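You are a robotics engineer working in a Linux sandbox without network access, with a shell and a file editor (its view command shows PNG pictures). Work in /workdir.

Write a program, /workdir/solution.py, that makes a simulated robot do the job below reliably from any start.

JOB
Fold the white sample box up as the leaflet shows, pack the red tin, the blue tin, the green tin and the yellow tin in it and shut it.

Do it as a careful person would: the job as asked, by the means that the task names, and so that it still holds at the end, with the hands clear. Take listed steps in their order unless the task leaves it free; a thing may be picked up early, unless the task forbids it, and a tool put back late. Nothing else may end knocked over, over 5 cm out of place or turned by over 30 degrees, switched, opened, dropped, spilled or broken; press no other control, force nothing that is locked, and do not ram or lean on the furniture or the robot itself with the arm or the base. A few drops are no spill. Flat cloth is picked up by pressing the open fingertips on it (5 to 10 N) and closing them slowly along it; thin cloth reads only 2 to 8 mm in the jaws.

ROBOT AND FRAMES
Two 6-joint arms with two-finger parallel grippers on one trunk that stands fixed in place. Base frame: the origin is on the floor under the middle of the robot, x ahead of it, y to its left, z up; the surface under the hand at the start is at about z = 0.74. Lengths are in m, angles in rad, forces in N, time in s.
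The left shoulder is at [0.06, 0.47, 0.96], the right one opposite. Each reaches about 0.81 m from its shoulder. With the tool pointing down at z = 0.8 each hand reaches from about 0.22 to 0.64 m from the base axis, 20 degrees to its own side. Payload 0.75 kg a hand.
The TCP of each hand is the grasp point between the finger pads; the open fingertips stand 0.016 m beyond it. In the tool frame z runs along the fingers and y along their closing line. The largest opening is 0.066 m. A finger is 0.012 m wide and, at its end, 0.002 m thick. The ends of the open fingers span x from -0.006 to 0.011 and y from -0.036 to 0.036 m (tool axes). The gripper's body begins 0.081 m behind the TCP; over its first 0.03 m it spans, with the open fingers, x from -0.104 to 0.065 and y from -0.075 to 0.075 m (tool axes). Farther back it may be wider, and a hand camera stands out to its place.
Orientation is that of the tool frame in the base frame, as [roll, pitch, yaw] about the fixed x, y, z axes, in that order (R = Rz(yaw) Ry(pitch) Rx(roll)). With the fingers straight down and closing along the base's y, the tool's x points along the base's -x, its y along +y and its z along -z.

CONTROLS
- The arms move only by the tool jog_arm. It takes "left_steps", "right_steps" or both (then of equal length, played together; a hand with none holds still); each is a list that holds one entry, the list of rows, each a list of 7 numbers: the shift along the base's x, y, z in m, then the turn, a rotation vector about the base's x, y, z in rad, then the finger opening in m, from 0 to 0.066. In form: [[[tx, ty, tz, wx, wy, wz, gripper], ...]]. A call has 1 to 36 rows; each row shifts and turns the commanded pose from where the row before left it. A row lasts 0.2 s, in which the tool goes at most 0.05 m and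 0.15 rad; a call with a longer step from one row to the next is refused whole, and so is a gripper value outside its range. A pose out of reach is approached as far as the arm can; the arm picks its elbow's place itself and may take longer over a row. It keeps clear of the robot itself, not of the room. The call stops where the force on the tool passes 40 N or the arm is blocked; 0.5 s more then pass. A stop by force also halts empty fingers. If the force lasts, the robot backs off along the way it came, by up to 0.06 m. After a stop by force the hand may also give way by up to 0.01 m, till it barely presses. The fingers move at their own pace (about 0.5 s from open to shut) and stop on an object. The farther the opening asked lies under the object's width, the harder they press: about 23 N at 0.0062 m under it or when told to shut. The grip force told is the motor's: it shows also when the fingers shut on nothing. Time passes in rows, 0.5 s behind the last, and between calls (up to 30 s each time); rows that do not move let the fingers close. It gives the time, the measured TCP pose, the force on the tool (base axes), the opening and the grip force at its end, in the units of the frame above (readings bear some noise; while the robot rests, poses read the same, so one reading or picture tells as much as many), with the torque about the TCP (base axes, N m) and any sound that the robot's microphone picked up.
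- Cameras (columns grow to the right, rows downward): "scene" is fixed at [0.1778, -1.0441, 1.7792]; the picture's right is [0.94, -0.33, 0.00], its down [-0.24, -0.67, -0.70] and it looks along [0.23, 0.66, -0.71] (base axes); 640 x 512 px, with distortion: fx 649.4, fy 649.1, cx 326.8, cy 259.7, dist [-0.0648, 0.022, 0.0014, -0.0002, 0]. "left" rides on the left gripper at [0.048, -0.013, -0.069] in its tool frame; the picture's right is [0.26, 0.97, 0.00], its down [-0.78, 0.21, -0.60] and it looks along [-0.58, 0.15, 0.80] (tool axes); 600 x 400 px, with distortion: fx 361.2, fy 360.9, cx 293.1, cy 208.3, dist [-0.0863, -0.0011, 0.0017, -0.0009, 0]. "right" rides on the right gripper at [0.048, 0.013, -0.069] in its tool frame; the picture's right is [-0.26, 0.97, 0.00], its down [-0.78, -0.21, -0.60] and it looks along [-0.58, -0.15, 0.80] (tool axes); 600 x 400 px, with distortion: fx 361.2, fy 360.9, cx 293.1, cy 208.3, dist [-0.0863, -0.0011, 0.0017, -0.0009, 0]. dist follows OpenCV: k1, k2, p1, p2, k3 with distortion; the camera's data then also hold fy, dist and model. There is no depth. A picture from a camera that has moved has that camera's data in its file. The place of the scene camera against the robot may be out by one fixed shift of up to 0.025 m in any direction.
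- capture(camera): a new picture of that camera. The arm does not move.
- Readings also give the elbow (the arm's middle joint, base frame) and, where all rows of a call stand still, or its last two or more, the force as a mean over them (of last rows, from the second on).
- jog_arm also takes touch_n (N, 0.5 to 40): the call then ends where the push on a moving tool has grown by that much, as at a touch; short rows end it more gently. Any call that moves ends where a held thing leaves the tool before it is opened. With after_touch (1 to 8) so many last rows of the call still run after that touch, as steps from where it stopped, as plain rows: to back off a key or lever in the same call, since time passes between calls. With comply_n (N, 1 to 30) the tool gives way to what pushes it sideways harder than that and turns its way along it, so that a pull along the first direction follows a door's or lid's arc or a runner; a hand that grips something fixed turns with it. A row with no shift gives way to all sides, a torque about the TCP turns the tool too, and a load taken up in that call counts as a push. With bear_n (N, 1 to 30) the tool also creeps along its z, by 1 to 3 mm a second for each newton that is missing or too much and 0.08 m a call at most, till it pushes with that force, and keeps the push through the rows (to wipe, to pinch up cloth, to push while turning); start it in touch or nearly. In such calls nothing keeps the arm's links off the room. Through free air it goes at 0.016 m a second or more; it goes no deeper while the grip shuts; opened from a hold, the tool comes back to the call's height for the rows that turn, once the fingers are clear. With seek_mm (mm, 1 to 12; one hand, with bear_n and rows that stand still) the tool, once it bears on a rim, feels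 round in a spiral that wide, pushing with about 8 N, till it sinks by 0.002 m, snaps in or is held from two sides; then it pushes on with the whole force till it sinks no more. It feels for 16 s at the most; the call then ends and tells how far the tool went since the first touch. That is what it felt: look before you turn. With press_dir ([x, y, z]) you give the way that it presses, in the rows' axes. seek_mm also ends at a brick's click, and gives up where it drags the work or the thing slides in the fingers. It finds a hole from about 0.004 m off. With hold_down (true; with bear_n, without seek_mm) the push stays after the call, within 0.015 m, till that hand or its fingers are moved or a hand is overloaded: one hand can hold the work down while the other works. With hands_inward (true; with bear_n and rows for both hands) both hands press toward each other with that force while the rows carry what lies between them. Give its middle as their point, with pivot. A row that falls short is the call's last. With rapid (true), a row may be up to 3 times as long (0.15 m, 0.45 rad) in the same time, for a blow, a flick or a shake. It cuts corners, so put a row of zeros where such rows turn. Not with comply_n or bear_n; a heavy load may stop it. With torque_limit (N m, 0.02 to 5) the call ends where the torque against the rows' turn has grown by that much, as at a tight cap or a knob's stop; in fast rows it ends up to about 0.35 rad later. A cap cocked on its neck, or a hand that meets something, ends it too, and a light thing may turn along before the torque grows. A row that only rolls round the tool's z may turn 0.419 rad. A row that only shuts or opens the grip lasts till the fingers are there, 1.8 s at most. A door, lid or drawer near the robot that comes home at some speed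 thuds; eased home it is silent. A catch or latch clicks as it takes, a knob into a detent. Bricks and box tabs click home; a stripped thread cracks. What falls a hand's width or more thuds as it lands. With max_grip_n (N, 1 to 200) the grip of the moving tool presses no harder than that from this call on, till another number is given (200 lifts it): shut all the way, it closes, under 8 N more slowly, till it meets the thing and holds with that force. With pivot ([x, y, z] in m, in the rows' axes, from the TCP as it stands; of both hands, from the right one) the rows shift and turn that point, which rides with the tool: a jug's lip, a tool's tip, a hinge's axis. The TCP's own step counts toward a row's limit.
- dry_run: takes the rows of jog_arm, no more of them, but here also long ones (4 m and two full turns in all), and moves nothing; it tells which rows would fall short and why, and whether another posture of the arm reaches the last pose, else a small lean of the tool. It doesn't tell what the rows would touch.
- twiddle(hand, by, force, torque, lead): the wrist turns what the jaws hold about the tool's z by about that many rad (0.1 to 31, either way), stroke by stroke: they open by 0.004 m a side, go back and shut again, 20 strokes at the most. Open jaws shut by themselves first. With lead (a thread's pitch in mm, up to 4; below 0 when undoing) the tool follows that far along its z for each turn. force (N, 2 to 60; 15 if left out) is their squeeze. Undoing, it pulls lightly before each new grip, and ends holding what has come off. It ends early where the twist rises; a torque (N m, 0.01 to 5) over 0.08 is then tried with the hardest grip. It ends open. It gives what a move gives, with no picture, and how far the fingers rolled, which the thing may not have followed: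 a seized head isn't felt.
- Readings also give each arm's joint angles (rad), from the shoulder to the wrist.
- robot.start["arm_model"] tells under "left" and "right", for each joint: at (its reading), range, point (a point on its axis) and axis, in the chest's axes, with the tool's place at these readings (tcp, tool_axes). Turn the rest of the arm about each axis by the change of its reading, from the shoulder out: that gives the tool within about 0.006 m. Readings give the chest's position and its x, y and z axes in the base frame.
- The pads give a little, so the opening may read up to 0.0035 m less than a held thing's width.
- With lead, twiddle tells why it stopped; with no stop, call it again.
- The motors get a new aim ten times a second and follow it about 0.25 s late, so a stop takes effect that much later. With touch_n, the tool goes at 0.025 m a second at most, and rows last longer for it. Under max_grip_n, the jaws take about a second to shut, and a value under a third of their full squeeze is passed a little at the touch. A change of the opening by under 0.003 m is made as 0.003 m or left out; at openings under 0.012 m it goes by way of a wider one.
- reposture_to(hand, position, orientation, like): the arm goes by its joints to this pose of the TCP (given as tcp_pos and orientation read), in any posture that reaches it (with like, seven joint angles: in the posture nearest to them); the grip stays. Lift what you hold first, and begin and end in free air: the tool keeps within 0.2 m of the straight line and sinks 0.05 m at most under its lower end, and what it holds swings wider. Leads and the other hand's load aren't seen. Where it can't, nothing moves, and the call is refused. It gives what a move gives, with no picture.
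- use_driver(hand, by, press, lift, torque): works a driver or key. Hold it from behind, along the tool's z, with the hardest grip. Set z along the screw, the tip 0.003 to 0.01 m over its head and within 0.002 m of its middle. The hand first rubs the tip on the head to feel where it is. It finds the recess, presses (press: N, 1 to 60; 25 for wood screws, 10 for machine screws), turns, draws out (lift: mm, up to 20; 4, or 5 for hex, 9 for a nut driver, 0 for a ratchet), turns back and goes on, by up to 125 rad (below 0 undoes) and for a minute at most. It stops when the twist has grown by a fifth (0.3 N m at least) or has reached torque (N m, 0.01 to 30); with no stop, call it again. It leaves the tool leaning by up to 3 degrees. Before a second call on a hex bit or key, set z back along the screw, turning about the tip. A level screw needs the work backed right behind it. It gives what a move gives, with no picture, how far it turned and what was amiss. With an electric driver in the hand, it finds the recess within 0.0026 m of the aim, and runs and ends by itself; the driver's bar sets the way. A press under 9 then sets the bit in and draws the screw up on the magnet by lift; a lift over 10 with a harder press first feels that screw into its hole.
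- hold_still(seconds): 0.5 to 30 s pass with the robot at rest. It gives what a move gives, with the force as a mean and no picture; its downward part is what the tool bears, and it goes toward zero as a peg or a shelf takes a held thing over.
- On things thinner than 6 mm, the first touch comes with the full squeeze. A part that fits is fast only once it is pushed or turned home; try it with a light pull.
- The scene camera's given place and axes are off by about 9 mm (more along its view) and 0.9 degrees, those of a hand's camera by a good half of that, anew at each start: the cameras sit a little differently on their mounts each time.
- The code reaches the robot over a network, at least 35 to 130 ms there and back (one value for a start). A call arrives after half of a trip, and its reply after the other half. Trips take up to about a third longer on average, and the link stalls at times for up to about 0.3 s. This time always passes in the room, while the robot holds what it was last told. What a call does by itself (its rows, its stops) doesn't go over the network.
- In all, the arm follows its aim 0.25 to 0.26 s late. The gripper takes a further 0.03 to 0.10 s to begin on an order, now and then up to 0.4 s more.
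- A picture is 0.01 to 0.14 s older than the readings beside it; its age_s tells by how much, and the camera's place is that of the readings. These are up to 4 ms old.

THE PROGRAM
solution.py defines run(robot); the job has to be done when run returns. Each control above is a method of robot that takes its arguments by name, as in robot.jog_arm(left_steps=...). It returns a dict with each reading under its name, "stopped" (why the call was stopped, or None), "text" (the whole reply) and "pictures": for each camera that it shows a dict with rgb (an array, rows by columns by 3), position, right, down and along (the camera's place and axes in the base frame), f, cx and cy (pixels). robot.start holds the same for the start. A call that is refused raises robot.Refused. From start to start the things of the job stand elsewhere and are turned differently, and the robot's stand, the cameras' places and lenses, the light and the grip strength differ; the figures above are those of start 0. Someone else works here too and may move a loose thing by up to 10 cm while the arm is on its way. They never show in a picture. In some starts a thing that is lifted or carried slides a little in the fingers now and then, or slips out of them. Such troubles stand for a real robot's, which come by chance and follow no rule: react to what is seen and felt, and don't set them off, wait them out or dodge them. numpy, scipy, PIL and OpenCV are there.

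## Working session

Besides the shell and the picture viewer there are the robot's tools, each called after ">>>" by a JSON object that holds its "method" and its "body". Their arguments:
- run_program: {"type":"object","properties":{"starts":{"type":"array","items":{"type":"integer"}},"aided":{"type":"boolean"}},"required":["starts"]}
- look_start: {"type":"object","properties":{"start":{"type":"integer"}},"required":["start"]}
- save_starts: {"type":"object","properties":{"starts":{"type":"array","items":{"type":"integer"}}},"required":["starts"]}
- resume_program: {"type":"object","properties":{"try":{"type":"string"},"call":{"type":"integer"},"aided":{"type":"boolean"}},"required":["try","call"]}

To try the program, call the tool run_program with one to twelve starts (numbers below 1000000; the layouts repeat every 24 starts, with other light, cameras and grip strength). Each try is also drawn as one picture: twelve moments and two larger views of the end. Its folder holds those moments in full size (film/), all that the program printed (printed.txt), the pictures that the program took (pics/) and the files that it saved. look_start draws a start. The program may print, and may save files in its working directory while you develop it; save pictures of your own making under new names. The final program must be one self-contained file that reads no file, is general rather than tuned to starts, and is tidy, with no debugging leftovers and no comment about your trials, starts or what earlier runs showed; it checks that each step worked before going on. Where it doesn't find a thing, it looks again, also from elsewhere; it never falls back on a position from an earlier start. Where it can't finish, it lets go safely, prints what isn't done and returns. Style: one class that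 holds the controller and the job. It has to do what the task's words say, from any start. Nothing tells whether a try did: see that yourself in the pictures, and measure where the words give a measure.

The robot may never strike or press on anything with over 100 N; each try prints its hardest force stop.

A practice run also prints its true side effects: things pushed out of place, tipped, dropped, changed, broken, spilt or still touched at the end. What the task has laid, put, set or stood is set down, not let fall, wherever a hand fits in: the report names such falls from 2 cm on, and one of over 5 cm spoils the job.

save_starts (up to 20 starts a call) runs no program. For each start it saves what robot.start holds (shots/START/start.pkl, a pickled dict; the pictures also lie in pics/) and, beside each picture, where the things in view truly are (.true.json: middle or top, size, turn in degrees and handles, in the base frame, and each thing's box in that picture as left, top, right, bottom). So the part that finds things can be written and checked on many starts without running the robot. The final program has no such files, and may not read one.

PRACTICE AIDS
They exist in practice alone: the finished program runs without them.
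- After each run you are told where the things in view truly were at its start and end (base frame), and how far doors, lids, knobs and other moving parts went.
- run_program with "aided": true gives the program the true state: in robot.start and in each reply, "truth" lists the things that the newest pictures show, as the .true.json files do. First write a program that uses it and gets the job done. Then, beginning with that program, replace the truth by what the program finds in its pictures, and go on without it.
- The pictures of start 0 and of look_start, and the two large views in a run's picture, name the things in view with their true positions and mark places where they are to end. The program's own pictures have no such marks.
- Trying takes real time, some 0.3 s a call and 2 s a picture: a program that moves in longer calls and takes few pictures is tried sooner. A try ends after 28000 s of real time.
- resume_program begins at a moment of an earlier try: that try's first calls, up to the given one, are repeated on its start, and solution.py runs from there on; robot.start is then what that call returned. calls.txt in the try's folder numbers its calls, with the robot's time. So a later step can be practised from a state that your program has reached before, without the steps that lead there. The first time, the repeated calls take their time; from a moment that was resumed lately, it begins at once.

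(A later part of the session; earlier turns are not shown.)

```bash
cd /workdir && ls && ls dev && wc -l dev/*.py && cat dev/xb.py
```

```text
dev
old
pics
runs
shots
solution.py
start0
v
a1.py
a2.py
a3.py
a4.py
a5.py
a6.py
a7.py
a8.py
base.py
build.py
core.py
devtail.py
e1.py
e2.py
e3.py
ed.py
f.sh
fake.py
fits.pkl
fold.py
job.py
kin.py
lab.py
lg.py
model.py
n.sh
pack.py
plan.py
q.sh
r1.py
r2.py
r3.py
replay.py
see.py
show.py
t1.py
t2.py
vis.py
x1.py
x10.py
x2.py
x3.py
x4.py
x5.py
x6.py
x7.py
x8.py
x9.py
xa.py
xb.py
xlib.py
    17 dev/a1.py
    21 dev/a2.py
    32 dev/a3.py
    51 dev/a4.py
    28 dev/a5.py
    18 dev/a6.py
    27 dev/a7.py
     9 dev/a8.py
    79 dev/base.py
    12 dev/build.py
   331 dev/core.py
   128 dev/devtail.py
    29 dev/e1.py
    20 dev/e2.py
    30 dev/e3.py
     4 dev/ed.py
    49 dev/fake.py
   585 dev/fold.py
   115 dev/job.py
    14 dev/kin.py
    37 dev/lab.py
     7 dev/lg.py
    70 dev/model.py
   227 dev/pack.py
   135 dev/plan.py
    36 dev/r1.py
    15 dev/r2.py
    13 dev/r3.py
    22 dev/replay.py
   483 dev/see.py
     7 dev/show.py
    17 dev/t1.py
    21 dev/t2.py
    27 dev/vis.py
    12 dev/x1.py
    20 dev/x10.py
    30 dev/x2.py
    15 dev/x3.py
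    10 dev/x4.py
     6 dev/x5.py
    17 dev/x6.py
    35 dev/x7.py
    22 dev/x8.py
    20 dev/x9.py
     3 dev/xa.py
    24 dev/xb.py
   158 dev/xlib.py
  3088 total
def exp(s):
    global CHEAT,MAXSTOP; CHEAT=True; MAXSTOP=8
    hand,name,sign='right','side left',-1
    s.expect({name:0}); s.park('right'); s.lift_off('left',0.07); place=s.at(-112,-5,2)
    s.perform('left',s.around(-90,55,(0,0)),lambda axes:[(place+h*Z,axes,0) for h in (.06,.006,.002,0)],0.01); s.press('left',-HOLD*Z)
    for lean,tilt,flip,N,down in [(6,40,0,11,4),(6,40,1,11,4),(0,40,0,11,4),(-6,40,0,11,4),(15,40,0,11,4),(30,35,0,11,4),(6,20,0,11,4),(6,50,0,11,4),(6,40,0,7,4),(6,40,0,14,4),(6,40,0,11,9),(0,20,0,11,4),(15,40,1,11,4),(0,40,1,11,4),(6,40,0,11,4)]:
        s.acted=0; s.use_truth(); inward=-sign*s.box_axes[:,0]
        axes=s.turn(s.box_axes[:,1]*np.radians(lean*sign))@s.around(90,tilt,(0,0))[0]
        if flip: axes=axes*[-1,-1,1]
        def pose(depth,push=0,lift=0): return *s.corner_at(s.on(name,(sign*(130.8-depth),-48,-1.5),0),axes,inward),s.box_axes@[-sign*push,0,lift]
        def corner():
            p,a=s.tip(hand); return s.inbox(p-(s.corner_at(0*Z,a,inward)[0]))
        e=s.ease(hand,*pose(0)[:3],s.card_points())
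        if e<0: print(lean,tilt,flip,'no room',round(e,3)); continue
        try:
            s.travel(hand,*s.shifted(pose(-6),0.025*Z)[:3])
            s.work(hand,[*s.dwell(pose(-6),.6),pose(-4,0,-3),*s.dwell(pose(1,N,-down),1.2)],0.003); s.use_truth(); c0=corner(); H=[]
            for T in (1,3,4.5,6,7.5,9,10.5,12,14,16):
                s.work(hand,[pose(1,N,T)]*2,0.003); c=corner()
                if c[0]>c0[0]+6: break
                H.append(round(float(c[2]-c0[2]),1))
            print(lean,tilt,flip,N,down,rd(c0,1),'slip at',T,H,round(s.tr['left side']['now'],1))
            s.work(hand,[s.shifted(pose(0),0.02*Z)])
        except Unfinished as e: print(lean,tilt,flip,e); s.back_off(hand)
```

```bash
cd /workdir && cat dev/fold.py
```

```text
    # ------------------------------------------------------------------ handling the box

    @staticmethod
    def finger_at(point, axes, toward, opening=OPEN):
        """The pose that has one fingertip at a point and the other one toward a direction from it."""
        return point + axes[:, 1] * np.sign(axes[:, 1] @ toward) * opening / 2, axes, opening

    def corner_at(self, point, axes, toward, opening=OPEN):
        """The pose that has the lower corner of one fingertip at a point."""
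        return self.finger_at(point + CORNER * axes[:, 0] * np.sign(axes[2, 0]), axes, toward, opening)

    @staticmethod
    def shifted(pose, shift):
        return pose[0] + shift, *pose[1:3], 0 * Z

    @staticmethod
    def dwell(pose, seconds):
        return [pose] * round(seconds / ROW)

    def work(self, hand, poses, step=0.006, **options):
        """Moves one hand while the other one, if it holds the box down, bears against its pushes."""
        holder = OTHER[hand]
        tracks = {hand: self.line(hand, poses, step)}
        if self.force[holder][2] == -HOLD:
            tracks[holder] = [(self.goal[holder], self.grip[holder], -HOLD * Z - force * [0.7, 0.7, 0])
                              for _, _, force in tracks[hand]]
        self.drive(tracks, **options)

    def perform(self, hand, wishes, path, step=0.006, moving=None):
        """Goes to the start of path(axes) and along it, with the first wished axes that suit; returns them."""
        axes = self.choose(hand, wishes, path, moving)
        poses = path(axes)
        self.travel(hand, *poses[0][:3])
        self.work(hand, poses[1:], step)
        return axes

    def lift_off(self, hand, height=0.05):
        place, axes = self.tip(hand, self.goal[hand])
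        self.move(hand, (place, axes, self.grip[hand], 0 * Z), (place + 0.006 * Z, axes), (place + height * Z, axes),
                  step=0.012)

    def back_off(self, first):
        """After a stop, lets go of the card and draws the hands back along their fingers, but for one that holds."""
        for hand in (first, OTHER[first]):
            place, axes = self.tip(hand)
            near = self.free_gap(hand, self.joints(hand), self.grip[hand], self.card_points()) < 0.02
            if near and not self.force[hand].any():
                opening = min(self.reading[hand + "_grip_width"] + 0.012 * (hand == first), OPEN)
                with contextlib.suppress(Stopped):
                    self.move(hand, *self.dwell((place, axes, max(opening, 0), 0 * Z), 0.6),
                              (place - 0.04 * axes[:, 2] + 0.01 * Z, axes))

    def dragging(self, places, axes):
        """Poses that come down on the card with the shut fingers, drag it through some places and rise again."""
        pulls = 3.5 * self.unit(np.gradient(places, axis=0))
        first, last = (places[0], axes, 0, -7 * Z), (places[-1], axes, 0, -7 * Z)
        return [self.shifted(first, 0.06 * Z), self.shifted(first, 0.006 * Z), self.shifted(first, 0),
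                *self.dwell(first, 0.6), *((place, axes, 0, pull - 7 * Z) for place, pull in zip(places, pulls)),
                *self.dwell(last, 0.6), self.shifted(last, 0), self.shifted(last, 0.06 * Z)]

    def reaching(self, hand, place, tilt):
        """Tool axes that lean away from a hand's shoulder toward a place, the best first."""
        x, y, _ = place - SHOULDER[hand]
        return self.around(np.degrees(np.arctan2(y, x) - self.box_yaw()), tilt, (30, 20))

    def slide_blank(self):
        """Drags the blank under the fingertips, by both its ends, to its working place."""
        middle, yaw = self.at(0, 0, 2), self.box_yaw()
        shift = np.r_[self.bench - middle[:2], 0]
        shares = np.linspace(0, 1, int((np.linalg.norm(shift) + 0.25 * abs(yaw)) / 0.005) + 4)
        corners = [self.on("inner", (x, -166, -1.5)) for x in (-85, 85)]
        flat = all(z < TABLE + 0.009 and y > self.bench[1] - 0.2 for _, y, z in corners)
        tracks = {}
        self.park("left")
        for hand, y in (("right", -142 if flat else -20), ("left", 260)):
            places = [middle + shift * [share, min(1.5 * share, 1), 0]
                      + self.turn(-Z * yaw * share) @ (self.at(0, y, 2) - middle) for share in shares]
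            path = functools.partial(self.dragging, np.array(places))
            poses = path(self.choose(hand, self.reaching(hand, np.mean(places, axis=0), 25), path))
            self.travel(hand, *poses[0][:3])
            tracks[hand] = self.line(hand, poses[1:], 0.01)
        self.drive(tracks)

    def slide_tray(self):
        """Draws the box by its locked front wall to its working place."""
        place, back = self.at(0, -78, 24), self.turn(-Z * self.box_yaw())
        end = np.r_[self.bench, self.box_place[2]] + back @ (place - self.box_place)

        def path(axes):
            return [(place + 0.04 * Z, axes, 0.035), (place, axes, 0.035), *self.dwell((place, axes, 0.006), 1),
                    *self.dwell((end, back @ axes, 0.006), 0.6), *self.dwell((end, back @ axes, 0.035), 1),
                    (end + 0.04 * Z, back @ axes, 0.035)]

        self.park("left")
        self.perform("right", self.around(0, 10, (0, 10)), path)

    def in_place(self, allowed):
        return np.abs(self.box_place[:2] - self.bench).max() < allowed and abs(self.box_yaw()) < 7 * allowed

    def place_box(self, hand, allowed=0.014):
        """Looks at the box, and slides it to its working place, square to the robot, if it is not there."""
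        for more in (0, 0, 0.003, 0.006, 0.01, 0.015):
            self.park(OTHER[hand])
            self.look(hand)
            if self.in_place(allowed + more):
                return
            try:
                self.slide_tray() if self.front_rolled() else self.slide_blank()
                self.box_place, self.box_axes = np.r_[self.bench, TABLE + CARD / 2], np.eye(3)
            except Stopped:
                self.back_off("right")
        raise Unfinished("the box could not be slid to where both hands reach it")

    def holds(self, hand, x, y):
        miss = np.abs(self.tip(hand)[0] - self.at(x, y, 5))
        return self.force[hand].any() and np.all(miss < [0.015, 0.015, 0.008]) and abs(self.box_yaw()) < 0.18

    def hold(self, hand, x, y):
        """Holds the box's floor down with the shut fingers."""
        if self.holds(hand, x, y):
            return
        if self.force[OTHER[hand]].any():
            self.clear()
        self.park(OTHER[hand])
        if self.force[hand].any():
            self.lift_off(hand, 0.07)
        self.place_box(hand)
        self.park(OTHER[hand])
        place = self.at(x, y, 2)
        self.perform(hand, self.around(-80 * SIDE[hand], 40),
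                     lambda axes: [(place + height * Z, axes, 0) for height in (0.06, 0.006, 0.002, 0)], 0.01)
        self.press(hand, -HOLD * Z)

    def pull_cloth(self, hand, place):
        """Pinches the cloth beside the blank and pulls it away, the harder the longer it sticks."""
        def path(axes):
            pinch = [(place, axes, opening, -5 * Z) for opening in np.linspace(OPEN, 0, 8)]
            return [self.shifted(pinch[0], 0.07 * (X + Z)), self.shifted(pinch[0], 0.05 * Z),
                    self.shifted(pinch[0], 0.008 * Z), *self.dwell(pinch[0], 0.6), *pinch, *self.dwell(pinch[-1], 1),
                    self.shifted(pinch[-1], 0.006 * Z)]

        axes = self.perform(hand, self.around(-20 * SIDE[hand], 45, (20, 15)), path, 0.008)
        for number, pull in enumerate(np.linspace(4, 16, 14)):
            x = self.tip(hand)[0][0]
            if x < place[0] + 0.06:
                aim = np.array([x + 0.01, place[1] + 0.008 * (-1) ** number, TABLE + 0.012])
                self.work(hand, self.dwell((aim, axes, 0, pull * (X + 0.25 * Z)), 0.6))
        here = self.tip(hand)[0]
        self.work(hand, [*self.dwell((here, axes, OPEN, 0 * Z), 1), (here + 0.07 * Z, axes)])

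    def free_blank(self):
        """Pulls a cloth that lies on the blank's far edge, or under it, back to its own side of the table."""
        for _ in range(7):
            self.park("right")
            self.look("left")
            views = []
            for y, azimuth in ((150, -10), (50, -35), (-40, -50)):
                self.point_camera("left", self.at(130, y, 0), azimuth, 25, 0.3)
                views.append(self.snap("left"))
            cloth, apart = self.find_cloth(views)
            bare = cloth[apart > 0.016]
            if np.sum(apart < 0.012) < 3 or not len(bare):
                return
            nearest = np.argsort(np.linalg.norm(bare - cloth[apart.argmin()], axis=1))[:20]
            x, y, _ = self.in_box(bare[nearest].mean(0))
            hand = "left" if y > -10 else "right"
            try:
                self.hold(OTHER[hand], -50, np.clip(y, -50, 50))
                self.look(hand)
                self.pull_cloth(hand, self.at(x, y, 2))
            except Stopped:
                self.back_off(hand)
            self.clear()

    def achieve(self, what, hand, spot, panels, plan, *arguments, tries=6):
        """With the box held down at a spot, looks at it and does to some panels what plan() names, till that is None.

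        A move that has to be repeated is made with more force, and one that was stopped with less.
        """
        self.effort, last = dict.fromkeys(HANDS, 1.0), None
        for attempt in range(tries + 1):
            try:
                self.hold(OTHER[hand], *spot)
                self.look(hand, panels)
                action = plan()
                if action is None:
                    return
                if attempt < tries and self.holds(OTHER[hand], *spot):
                    self.effort[hand] *= 1.12 if action == last else 1
                    self.touched, last = panels, action
                    action(hand, *arguments)
            except Stopped:
                last = None
                self.back_off(hand)
        raise Unfinished(what)

    # ------------------------------------------------------------------ sides and ears

    def side_wishes(self, hand, sign, tilt=30):
        lean = self.turn(self.box_axes[:, 1] * np.radians(6 * sign))
        return [lean @ axes for axes in self.around(-90 * SIDE[hand], tilt, (0, 10))]

    def pry_side(self, hand, name, sign):
        """Lifts a flat side by the grip of a fingertip's corner on its edge, as slowly as its crease yields."""
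        inward = -sign * self.box_axes[:, 0]

        def pose(axes, depth, angle, push=0, lift=0):
            point = self.on(name, (sign * (130.8 - depth), -48, -1.5), angle)
            return *self.corner_at(point, axes, inward), self.panel_axes(name, angle) @ [-sign * push, 0, lift]

        def path(axes):
            first, last = pose(axes, -6, 0), pose(axes, 0, 35)
            return [self.shifted(first, 0.02 * Z), *self.dwell(first, 0.6), pose(axes, -4, 0, 0, -3),
                    *self.dwell(pose(axes, 1, 0, 11, -4), 1.2), *self.dwell(pose(axes, 1, 8, 11, 4), 0.8),
                    *(pose(axes, 1, *stage) for stage in np.linspace((16, 11, 5.5), (42, 11, 7.5), 55)),
                    *self.dwell(pose(axes, 1, 42, 11, 7.5), 2), last, self.shifted(last, 0.008 * Z - 0.025 * inward)]

        self.perform(hand, self.side_wishes(hand, sign, 40), path, 0.003)
        self.expect({name: 22})

    def sweep_side(self, hand, name, sign):
        """Sweeps a side that is off the table past upright with the inside of a finger."""
        inward, now = -sign * self.box_axes[:, 0], self.angle(name)

        def pose(axes, angle, push=0):
            point = self.on(name, (sign * 130.8, -45, -1.5), angle) - 0.012 * Z
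            if angle > 90:
                point = self.on(name, (sign * 118.8, -45, -1.5), angle)
            point[2] = max(point[2], TABLE + 0.001)
            return *self.finger_at(point, axes, inward), push * self.face(name, max(angle, 60))

        def path(axes):
            first = pose(axes, now)
            return [self.shifted(first, 0.03 * Z - 0.009 * inward),
                    *self.dwell(self.shifted(first, -0.009 * inward), 0.6), first,
                    *(pose(axes, angle, 5) for angle in np.linspace(now, 125, 10)), *self.dwell(pose(axes, 125, 5), 1),
                    pose(axes, 90), pose(axes, 50), self.shifted(pose(axes, 50), 0.035 * Z)]

        self.perform(hand, self.side_wishes(hand, sign), path, 0.005)
        self.expect({name: 65})

    def crease_side(self, hand, name, sign):
        """Presses a side nearly flat onto the floor, so that it springs back to upright."""
        inward, now = -sign * self.box_axes[:, 0], self.angle(name)

        def pose(axes, angle, push=0, off=0):
            point = self.on(name, (sign * 121, -45, -1.5), angle) - off * inward
            return *self.corner_at(point, axes, inward, 0.02 + off), push * self.face(name, angle)

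        def path(axes):
            first, last = pose(axes, now, 0, 0.012), pose(axes, 85, 0, 0.008)
            return [self.shifted(first, 0.03 * Z), first, pose(axes, max(now, 90), 2),
                    pose(axes, 120, 4), *(pose(axes, *stage) for stage in np.linspace((135, 5), (160, 12), 25)),
                    *self.dwell(pose(axes, 160, 12), 5), pose(axes, 135), pose(axes, 100), pose(axes, 85), last,
                    self.shifted(last, 0.03 * Z)]

        ears = name.replace("side", "front ear"), name.replace("side", "back ear")
        self.touched += ears
        self.perform(hand, self.side_wishes(hand, sign), path, 0.005)
        self.expect({name: 90} | dict.fromkeys(ears, -40))

    def lift_side(self, which):
        name = "side " + which
        self.achieve(f"the {which} side does not come off the table", "right", (0, -35), (name,),
                     lambda: self.pry_side if self.angle(name) < 11 else None, name, -SIDE[which])

    def fold_side(self, which):
        name = "side " + which

        def plan():
            return self.sweep_side if self.angle(name) < 50 else self.crease_side if self.angle(name) < 84 else None

        self.achieve(f"the {which} side is not upright", "right", (0, -3), (name,), plan, name, -SIDE[which])

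    def turn_ear(self, hand, name, side):
        """Pinches an ear from above and turns it well past square."""
        x, y = np.sign(self.outlines[self.names.index(name)].mean(0))
        first = max(self.angle(name), -10)

        def pose(axes, ear, wall, opening=0.001):
            return (self.on(name, (x * 119, y * 105, 0), {name: ear, side: wall}),
                    axes @ self.turn(-Z * np.radians(x * y * max(ear, -10))), opening)

        def path(axes):
            start, end = pose(axes, self.angle(name), self.angle(side), 0.04), pose(axes, 85, 90, 0.03)
            return [self.shifted(start, 0.03 * Z), *self.dwell(start, 0.4),
                    *self.dwell(pose(axes, first, self.angle(side)), 0.8),
                    *(pose(axes, ear, 84) for ear in np.linspace(first, 148, 9)[1:]),
                    *self.dwell(pose(axes, 148, 84), 4), pose(axes, 125, 85), pose(axes, 105, 86), pose(axes, 85, 90),
< truncated lines 291-318 >
...f.corner_at(self.on("inner", (0, depth - 163, -1.5), angles), axes, inward),
                    self.panel_axes("inner", angles) @ [0, push, lift])

        def path(axes):
            first, last = pose(axes, -6, 0), pose(axes, 1, 70)
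            return [self.shifted(first, 0.03 * Z), *self.dwell(first, 0.6), pose(axes, -4, 0, 0, -3),
                    *self.dwell(pose(axes, 1, 0, 10, -4), 1.2), *self.dwell(pose(axes, 1, 8, 10, 4), 0.8),
                    *(pose(axes, 1, angle, 10, 5) for angle in (20, 35, 50)),
                    *self.dwell(pose(axes, 1, 70, 10, 5), 2.4), last, self.shifted(last, -0.025 * inward)]

        lean = self.turn(self.box_axes[:, 0] * np.radians(8))
        self.perform(hand, [lean @ axes for axes in self.around(0, 5, (0, 10))], path, 0.003)
        self.expect(self.front_at((2, 20, 8)))

    def raise_front(self, hand):
        """Gets a fingertip under the lifted edge and pushes the front wall up."""
        inward = self.box_axes[:, 1]
        under = self.on("inner", (0, -149.5, -1.5)) * [1, 1, 0] + (TABLE + 0.003) * Z

        def pose(axes, angles, push=2.5):
            angles = self.front_at(angles)
            return (*self.finger_at(self.on("inner", (0, -147.5, -1.5), angles), axes, inward, 0.036),
                    push * self.face("inner", angles))

        def path(axes):
            first, last = self.finger_at(under, axes, inward, 0.036), pose(axes, (45, 15, 6), 0)
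            return [self.shifted(first, 0.04 * Z - 0.02 * inward),
                    *self.dwell(self.shifted(first, -0.02 * inward), 0.6), first,
                    *(pose(axes, angles) for angles in ((20, 25, 10), (45, 30, 12), (70, 30, 12))),
                    *self.dwell(pose(axes, (88, 32, 12)), 3), pose(axes, (70, 20, 8), 0), last,
                    self.shifted(last, 0.05 * Z)]

        self.perform(hand, [self.box_axes @ self.pointing(90, 40, 90)], path, 0.005)
        self.expect(self.front_at((50, 26, 4)))

    def roll_front(self, hand):
        """Rolls the inner wall over the ears with one finger while the other one backs the front wall."""
        across, inward, _ = self.box_axes.T
        front, *roll = [self.angle(name) for name in FRONT]

        def between(axes, near, far):
            closing = self.unit(far - near)
            return ((near + far) / 2, self.tool_axes(np.cross(closing, across), closing * (axes[:, 1] @ inward)),
                    np.linalg.norm(far - near))

        def behind(axes, angles, off=0):
            far = self.on("inner", (0, -152.5, -1.5 - off), self.front_at(angles))
            return between(axes, far - 0.04 * self.unit(inward + Z), far)

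        def gaping(axes, angle, off):
            near = self.on("front", (0, -104, -1.5 - off), angle)
            return between(axes, near, near + 0.06 * self.unit(inward + 0.84 * Z))

        def astride(axes, angles, height, off):
            total, angles = sum(angles), self.front_at(angles)
            push = self.unit(self.face("inner", angles) * [1, total < 180, 1])
            return (*between(axes, self.on("front", (0, -81.5 - height, -1.5 - off), angles),
                             self.on("inner", (0, -152.5, -1.5), angles)),
                    push * np.interp(total, [140, 180, 220, 260], [3, 5, 4, 0]))

        def approach(axes):
            if sum(roll) > 65:
                first = gaping(axes, min(front, 50), 8)
                return [self.shifted(first, -0.04 * first[1][:, 2]), first, gaping(axes, 70, 2), gaping(axes, 86, 1)]
            first = behind(axes, (front, *roll), 14)
            return [self.shifted(first, 0.03 * Z), first, behind(axes, (max(front, 55), 28, 5)),
                    behind(axes, (max(front, 72), 32, 6))]

        def path(axes):
            return [*approach(axes),
                    *(astride(axes, angles, height, off) for *angles, height, off in (
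                        (85, 42, 8, 30, 4), (86, 60, 10, 26, 3), (86, 78, 12, 22, 2), (86, 95, 14, 20, 2),
                        (87, 97, 28, 18, 1), (88, 96, 42, 17, 1)) if sum(angles[1:]) > min(sum(roll) - 20, 100)),
                    *(self.over_front(axes, *stage) for stage in (
                        (15, 26, 4), (5.5, 26, 3), (5.5, 26, 3), (5.5, 26, 0), (6, 21, -1), (6, 21, -1),
                        (7, 17, -2), (7, 17, -2), (7, 13, -2), (7, 10, 0)))]

        return self.perform(hand, self.around(0, 0, (0, 0)), path, 0.004, "front")

    def over_front(self, axes, height, opening, push):
        """The pose with the fingers straight down on both sides of the front wall, the outer one against it."""
        return (self.at(0, opening / 2 - 83.5, height), self.tool_axes(self.box_axes @ [0, -0.04, -1], axes[:, 1]),
                opening / 1000, -push * Z)

    def rocking(self, axes, height, force):
        """Poses that pinch the front wall and rock along it, so that the card can slip between the fingers."""
        place, axes = self.over_front(axes, height, 10, 0)[:2]
        return [(place, self.turn(angle * self.box_axes[:, 1]) @ axes, 0, force)
                for angle in (0, 0, 0, 0.12, 0.12, -0.12, -0.12, 0, 0)]

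    def squeeze_front(self, hand, axes):
        """Squeezes the rolled wall together, with a new grip lower down while it sticks; returns whether it is."""
        self.work(hand, self.dwell(self.rocking(axes, 7, 0 * Z)[0], 2.4))
        for pull in (2, 4, 6, 8, None):
            width = 1000 * self.reading[hand + "_grip_width"]
            if width < 9.5 or pull is None:
                return width < 9.5
            self.work(hand, [*self.dwell(self.over_front(axes, 4, width + 5, 3), 1.2),
                             *self.dwell(self.rocking(axes, 5, Z)[0], 1),
                             *2 * self.rocking(axes, 5, pull * (0.5 * Z - self.box_axes[:, 1]))])

    def lock_front(self, hand):
        """Squeezes the rolled wall together, then pushes it down with a light grip until its tabs click."""
        if not self.front_rolled():
            axes = self.roll_front(hand)
        else:
            axes = self.perform(hand, self.around(0, 0, (0, 0)), lambda axes: [
                self.shifted(self.over_front(axes, height, 50, 0), -0.006 * self.box_axes[:, 1]) for height in (60, 7)])
        self.expect(LOCKED if self.squeeze_front(hand, axes) else self.front_at((51, 55, 55)))
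        try:
            self.move(hand, self.rocking(axes, 7, -4 * Z)[0], rest=2, max_grip_n=5)
            for push in (8, 11, 14):
                if self.clicks < 2:
                    self.move(hand, *self.rocking(axes, 3, -push * Z))
        finally:
            self.move(hand, *self.dwell(self.over_front(axes, 7, 15, 0), 0.8), self.over_front(axes, 16, 15, 0),
                      max_grip_n=200)
        self.move(hand, *self.dwell((*self.over_front(axes, 16, 10, 0)[:2], 0.03), 0.6))
        self.lift_off(hand)

    def fold_front(self):
        def plan():
            if self.clicks > 1 and self.front_rolled():
                return None
            if self.angle("front") > 30:
                return self.lock_front
            return self.pry_front if self.on("inner", (0, -163, -1.5))[2] < TABLE + 0.009 else self.raise_front

        self.clicks = 0
        self.achieve("the front wall is not locked", "right", (0, 50), FRONT, plan, tries=9)
        self.expect(LOCKED)

    # ------------------------------------------------------------------ back wall, wings and flap

    @staticmethod
    def lid_at(back, lid, flap=None):
        return {"back": back, "lid": lid} | ({} if flap is None else {"flap": flap})

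    def pry_lid(self, hand):
        """Lifts the flat lid by a fingertip on the edge of its flap."""
        def pose(axes, depth, angle, push=0.0, lift=0):
            angles = self.lid_at(0, angle, 0)
            lean = self.turn(self.box_axes[:, 0] * np.radians(-np.interp(angle, [0, 12, 55, 85], [13, 30, 22, 5])))
            return (*self.finger_at(self.on("flap", (0, 300.5 - depth, -1.5), angles), lean @ axes, -Y),
                    self.panel_axes("lid", angles) @ [0, -push, lift])

        def lift(axes):
            return [self.shifted(pose(axes, -6, 0), 0.03 * Z), *self.dwell(pose(axes, -6, 0), 0.6),
                    pose(axes, -4, 0, 0, -3), *self.dwell(pose(axes, 1, 0, 7, -4), 1), pose(axes, 1, 2, 7, 1),
                    pose(axes, 1, 6, 5, 1)]

        axes = self.perform(hand, self.around(0, 0, (0, 10)), lift, 0.003)
        self.work(hand, [*(pose(axes, 2, angle, 2, 1) for angle in (12, 25, 45, 65)),
                         *self.dwell(pose(axes, 2, 85, 2, 1), 3.6), pose(axes, 0, 85), pose(axes, -25, 80)], 0.008)
        self.expect(self.lid_at(0, 40))

    def pull_lid(self, hand):
        """Pinches the lid from its end and pulls the back wall off the table by it."""
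        now = self.angle("back"), self.angle("lid")

        def pose(axes, back, lid, opening=0.0, pull=0, y=262):
            angles = self.lid_at(back, lid)
            lid_axes = self.panel_axes("lid", angles)
            return (self.on("lid", (0, y, 0), angles), lid_axes @ self.panel_axes("lid").T @ axes, opening,
                    pull * lid_axes[:, 1])

        def path(axes):
            return [pose(axes, *now, OPEN, 0, 320), pose(axes, *now, OPEN), *self.dwell(pose(axes, *now), 0.8),
                    *self.dwell(pose(axes, 5, 85), 3.6 * (now[1] < 28)),
                    pose(axes, 5, 50, 0, 4), pose(axes, 25, 48, 0, 5), pose(axes, 45, 40, 0, 5),
                    *self.dwell(pose(axes, 65, 30, 0, 6), 3.6), pose(axes, 55, 25), pose(axes, 35, 27),
                    *self.dwell(pose(axes, 35, 27, 0.05), 0.8), pose(axes, 35, 27, 0.05, 0, 320)]

        self.perform(hand, [self.tool_axes(-self.panel_axes("lid")[:, 1], self.face("lid"))], path, 0.008, "back")
        self.expect(self.lid_at(30, 33))

    def push_back(self, hand):
        """Slides the shut fingers down behind the lid and pushes the back wall upright."""
        now = self.angle("back")
        axes = self.box_axes @ self.pointing(-90, 38, 180)

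        def pose(name, y, back, lid, off=5, push=0):
            angles = self.lid_at(back, lid)
            return self.on(name, (0, y, -off), angles), axes, 0, push * self.face(name, angles)

        self.travel(hand, *pose("lid", 325, now, self.angle("lid"), 40)[:3])
        self.work(hand, [pose("lid", 255, now, self.angle("lid"), 15), pose("lid", 220, now, 80 - now),
                         pose("lid", 140, now, 80 - now, 8), pose("back", 120, now, 0, 12),
                         pose("back", 114, now + 10, 0, 7, 3), pose("back", 112, 70, 0, 5, 4),
                         *self.dwell(pose("back", 110, 90, 0, 5, 6), 4.6), pose("back", 112, 70, 0),
                         (self.at(0, 170, 50), axes), (self.at(0, 260, 90), axes)], 0.008)
        self.expect(self.lid_at(45, 25))

    def fold_back(self):
        def plan():
            back, slope = self.angle("back"), self.angle("back") + self.angle("lid")
            if slope < 20:
                return self.pry_lid
            return self.pull_lid if back < 18 or slope < 50 else self.push_back if back < 38 else None

        self.achieve("the back wall is not folded up", "left", (0, 12), ("back", "lid", "flap"), plan, tries=8)

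    def twist(self, hand, name, point, bent, rest, lean=0):
        """Pinches a wing or the flap from the lid's end and turns it to the angles bent, then back to those of rest."""
        start = {panel: max(self.angle(panel), -10) for panel in bent}

        def pose(axes, angles, opening=0.001):
            share = (angles[name] - start[name]) / (bent[name] - start[name])
            turn = self.panel_axes(name, angles) @ self.turn(Z * np.radians(lean) * share) @ self.panel_axes(name).T
            return self.on(name, point, angles), turn @ axes, opening

        def turning(axes, first, last, count):
            return [pose(axes, {panel: first[panel] + (last[panel] - first[panel]) * k / count for panel in first})
                    for k in range(1, count + 1)]

        def path(axes):
            first, last = pose(axes, start, 0.05), pose(axes, rest, 0.03)
            return [self.shifted(first, -0.035 * axes[:, 2]), *self.dwell(first, 0.4),
                    *self.dwell(pose(axes, start), 0.8), *turning(axes, start, bent, 9),
                    *self.dwell(pose(axes, bent), 3), *turning(axes, bent, rest, 4), *self.dwell(last, 0.8),
                    self.shifted(last, -0.045 * last[1][:, 2])]

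        self.perform(hand, [self.tool_axes(-self.panel_axes(name)[:, 1], self.face(name))], path, 0.008, "back")
        self.expect(rest)

    def clip_wing(self, hand, name, sign):
        """Squeezes a half-folded wing flat onto the lid, so that it springs back to square."""
        now, upright = self.angle(name), {"lid": 82 - self.angle("back")}

        def pose(axes, wing, inset, off=0, lid=upright):
            angles = lid | {name: wing}
            near = self.on("lid", (sign * (87.2 - inset), 240, -1.5 - off), angles)
            far = self.on(name, (sign * 109, 240, -1.5 - off), angles)
            down, closing = -self.panel_axes("lid", angles)[:, 1], self.unit(far - near)
            inward = sign * np.cross(down, closing)
            tool = self.tool_axes(down + 0.29 * inward, closing * axes[1, 1])
            return ((near + far) / 2 - CORNER * tool[:, 0] * np.sign(tool[:, 0] @ inward), tool,
                    np.linalg.norm(far - near))

        def path(axes):
            first, flat = pose(axes, now, 8, 12, {}), pose(axes, 175, 22)[:2]
            away = self.shifted(first, -0.03 * first[1][:, 2])
            return [away, first, pose(axes, now, 8, 0, {}), pose(axes, now, 8),
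                    *(pose(axes, wing, np.interp(wing, [now, 150], [8, 22])) for wing in np.linspace(now, 165, 9)[1:]),
                    *self.dwell((*flat, 0), 4), *self.dwell((*flat, 0.02), 0.6),
                    *(pose(axes, wing, 18, 6) for wing in (140, 115, 90)), away]

        self.perform(hand, self.around(0, 0, (0, 0)), path, 0.006, "back")
        self.expect({name: 95, "lid": 32})

    def twist_wing(self, hand, name, sign):
        self.twist(hand, name, (sign * 108, 244, 0), {name: 130}, {name: 74}, -20 * sign)

    def fold_wing(self, which):
        name = "wing " + which

        def plan():
            return self.twist_wing if self.angle(name) < 55 else self.clip_wing if self.angle(name) < 88 else None

        self.achieve(f"the lid's {which} wing is not folded", "left", (0, 12), ("back", "lid", name), plan,
                     name, -SIDE[which])

    def twist_flap(self, hand):
        self.twist(hand, "flap", (-58, 284, 0), self.lid_at(17, 0, 123), self.lid_at(32, 22, 66))

    def fold_flap(self):
        self.achieve("the lid's flap is not folded", "left", (0, 12), ("back", "lid", "flap"),
                     lambda: self.twist_flap if self.angle("flap") < 45 else None)
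```

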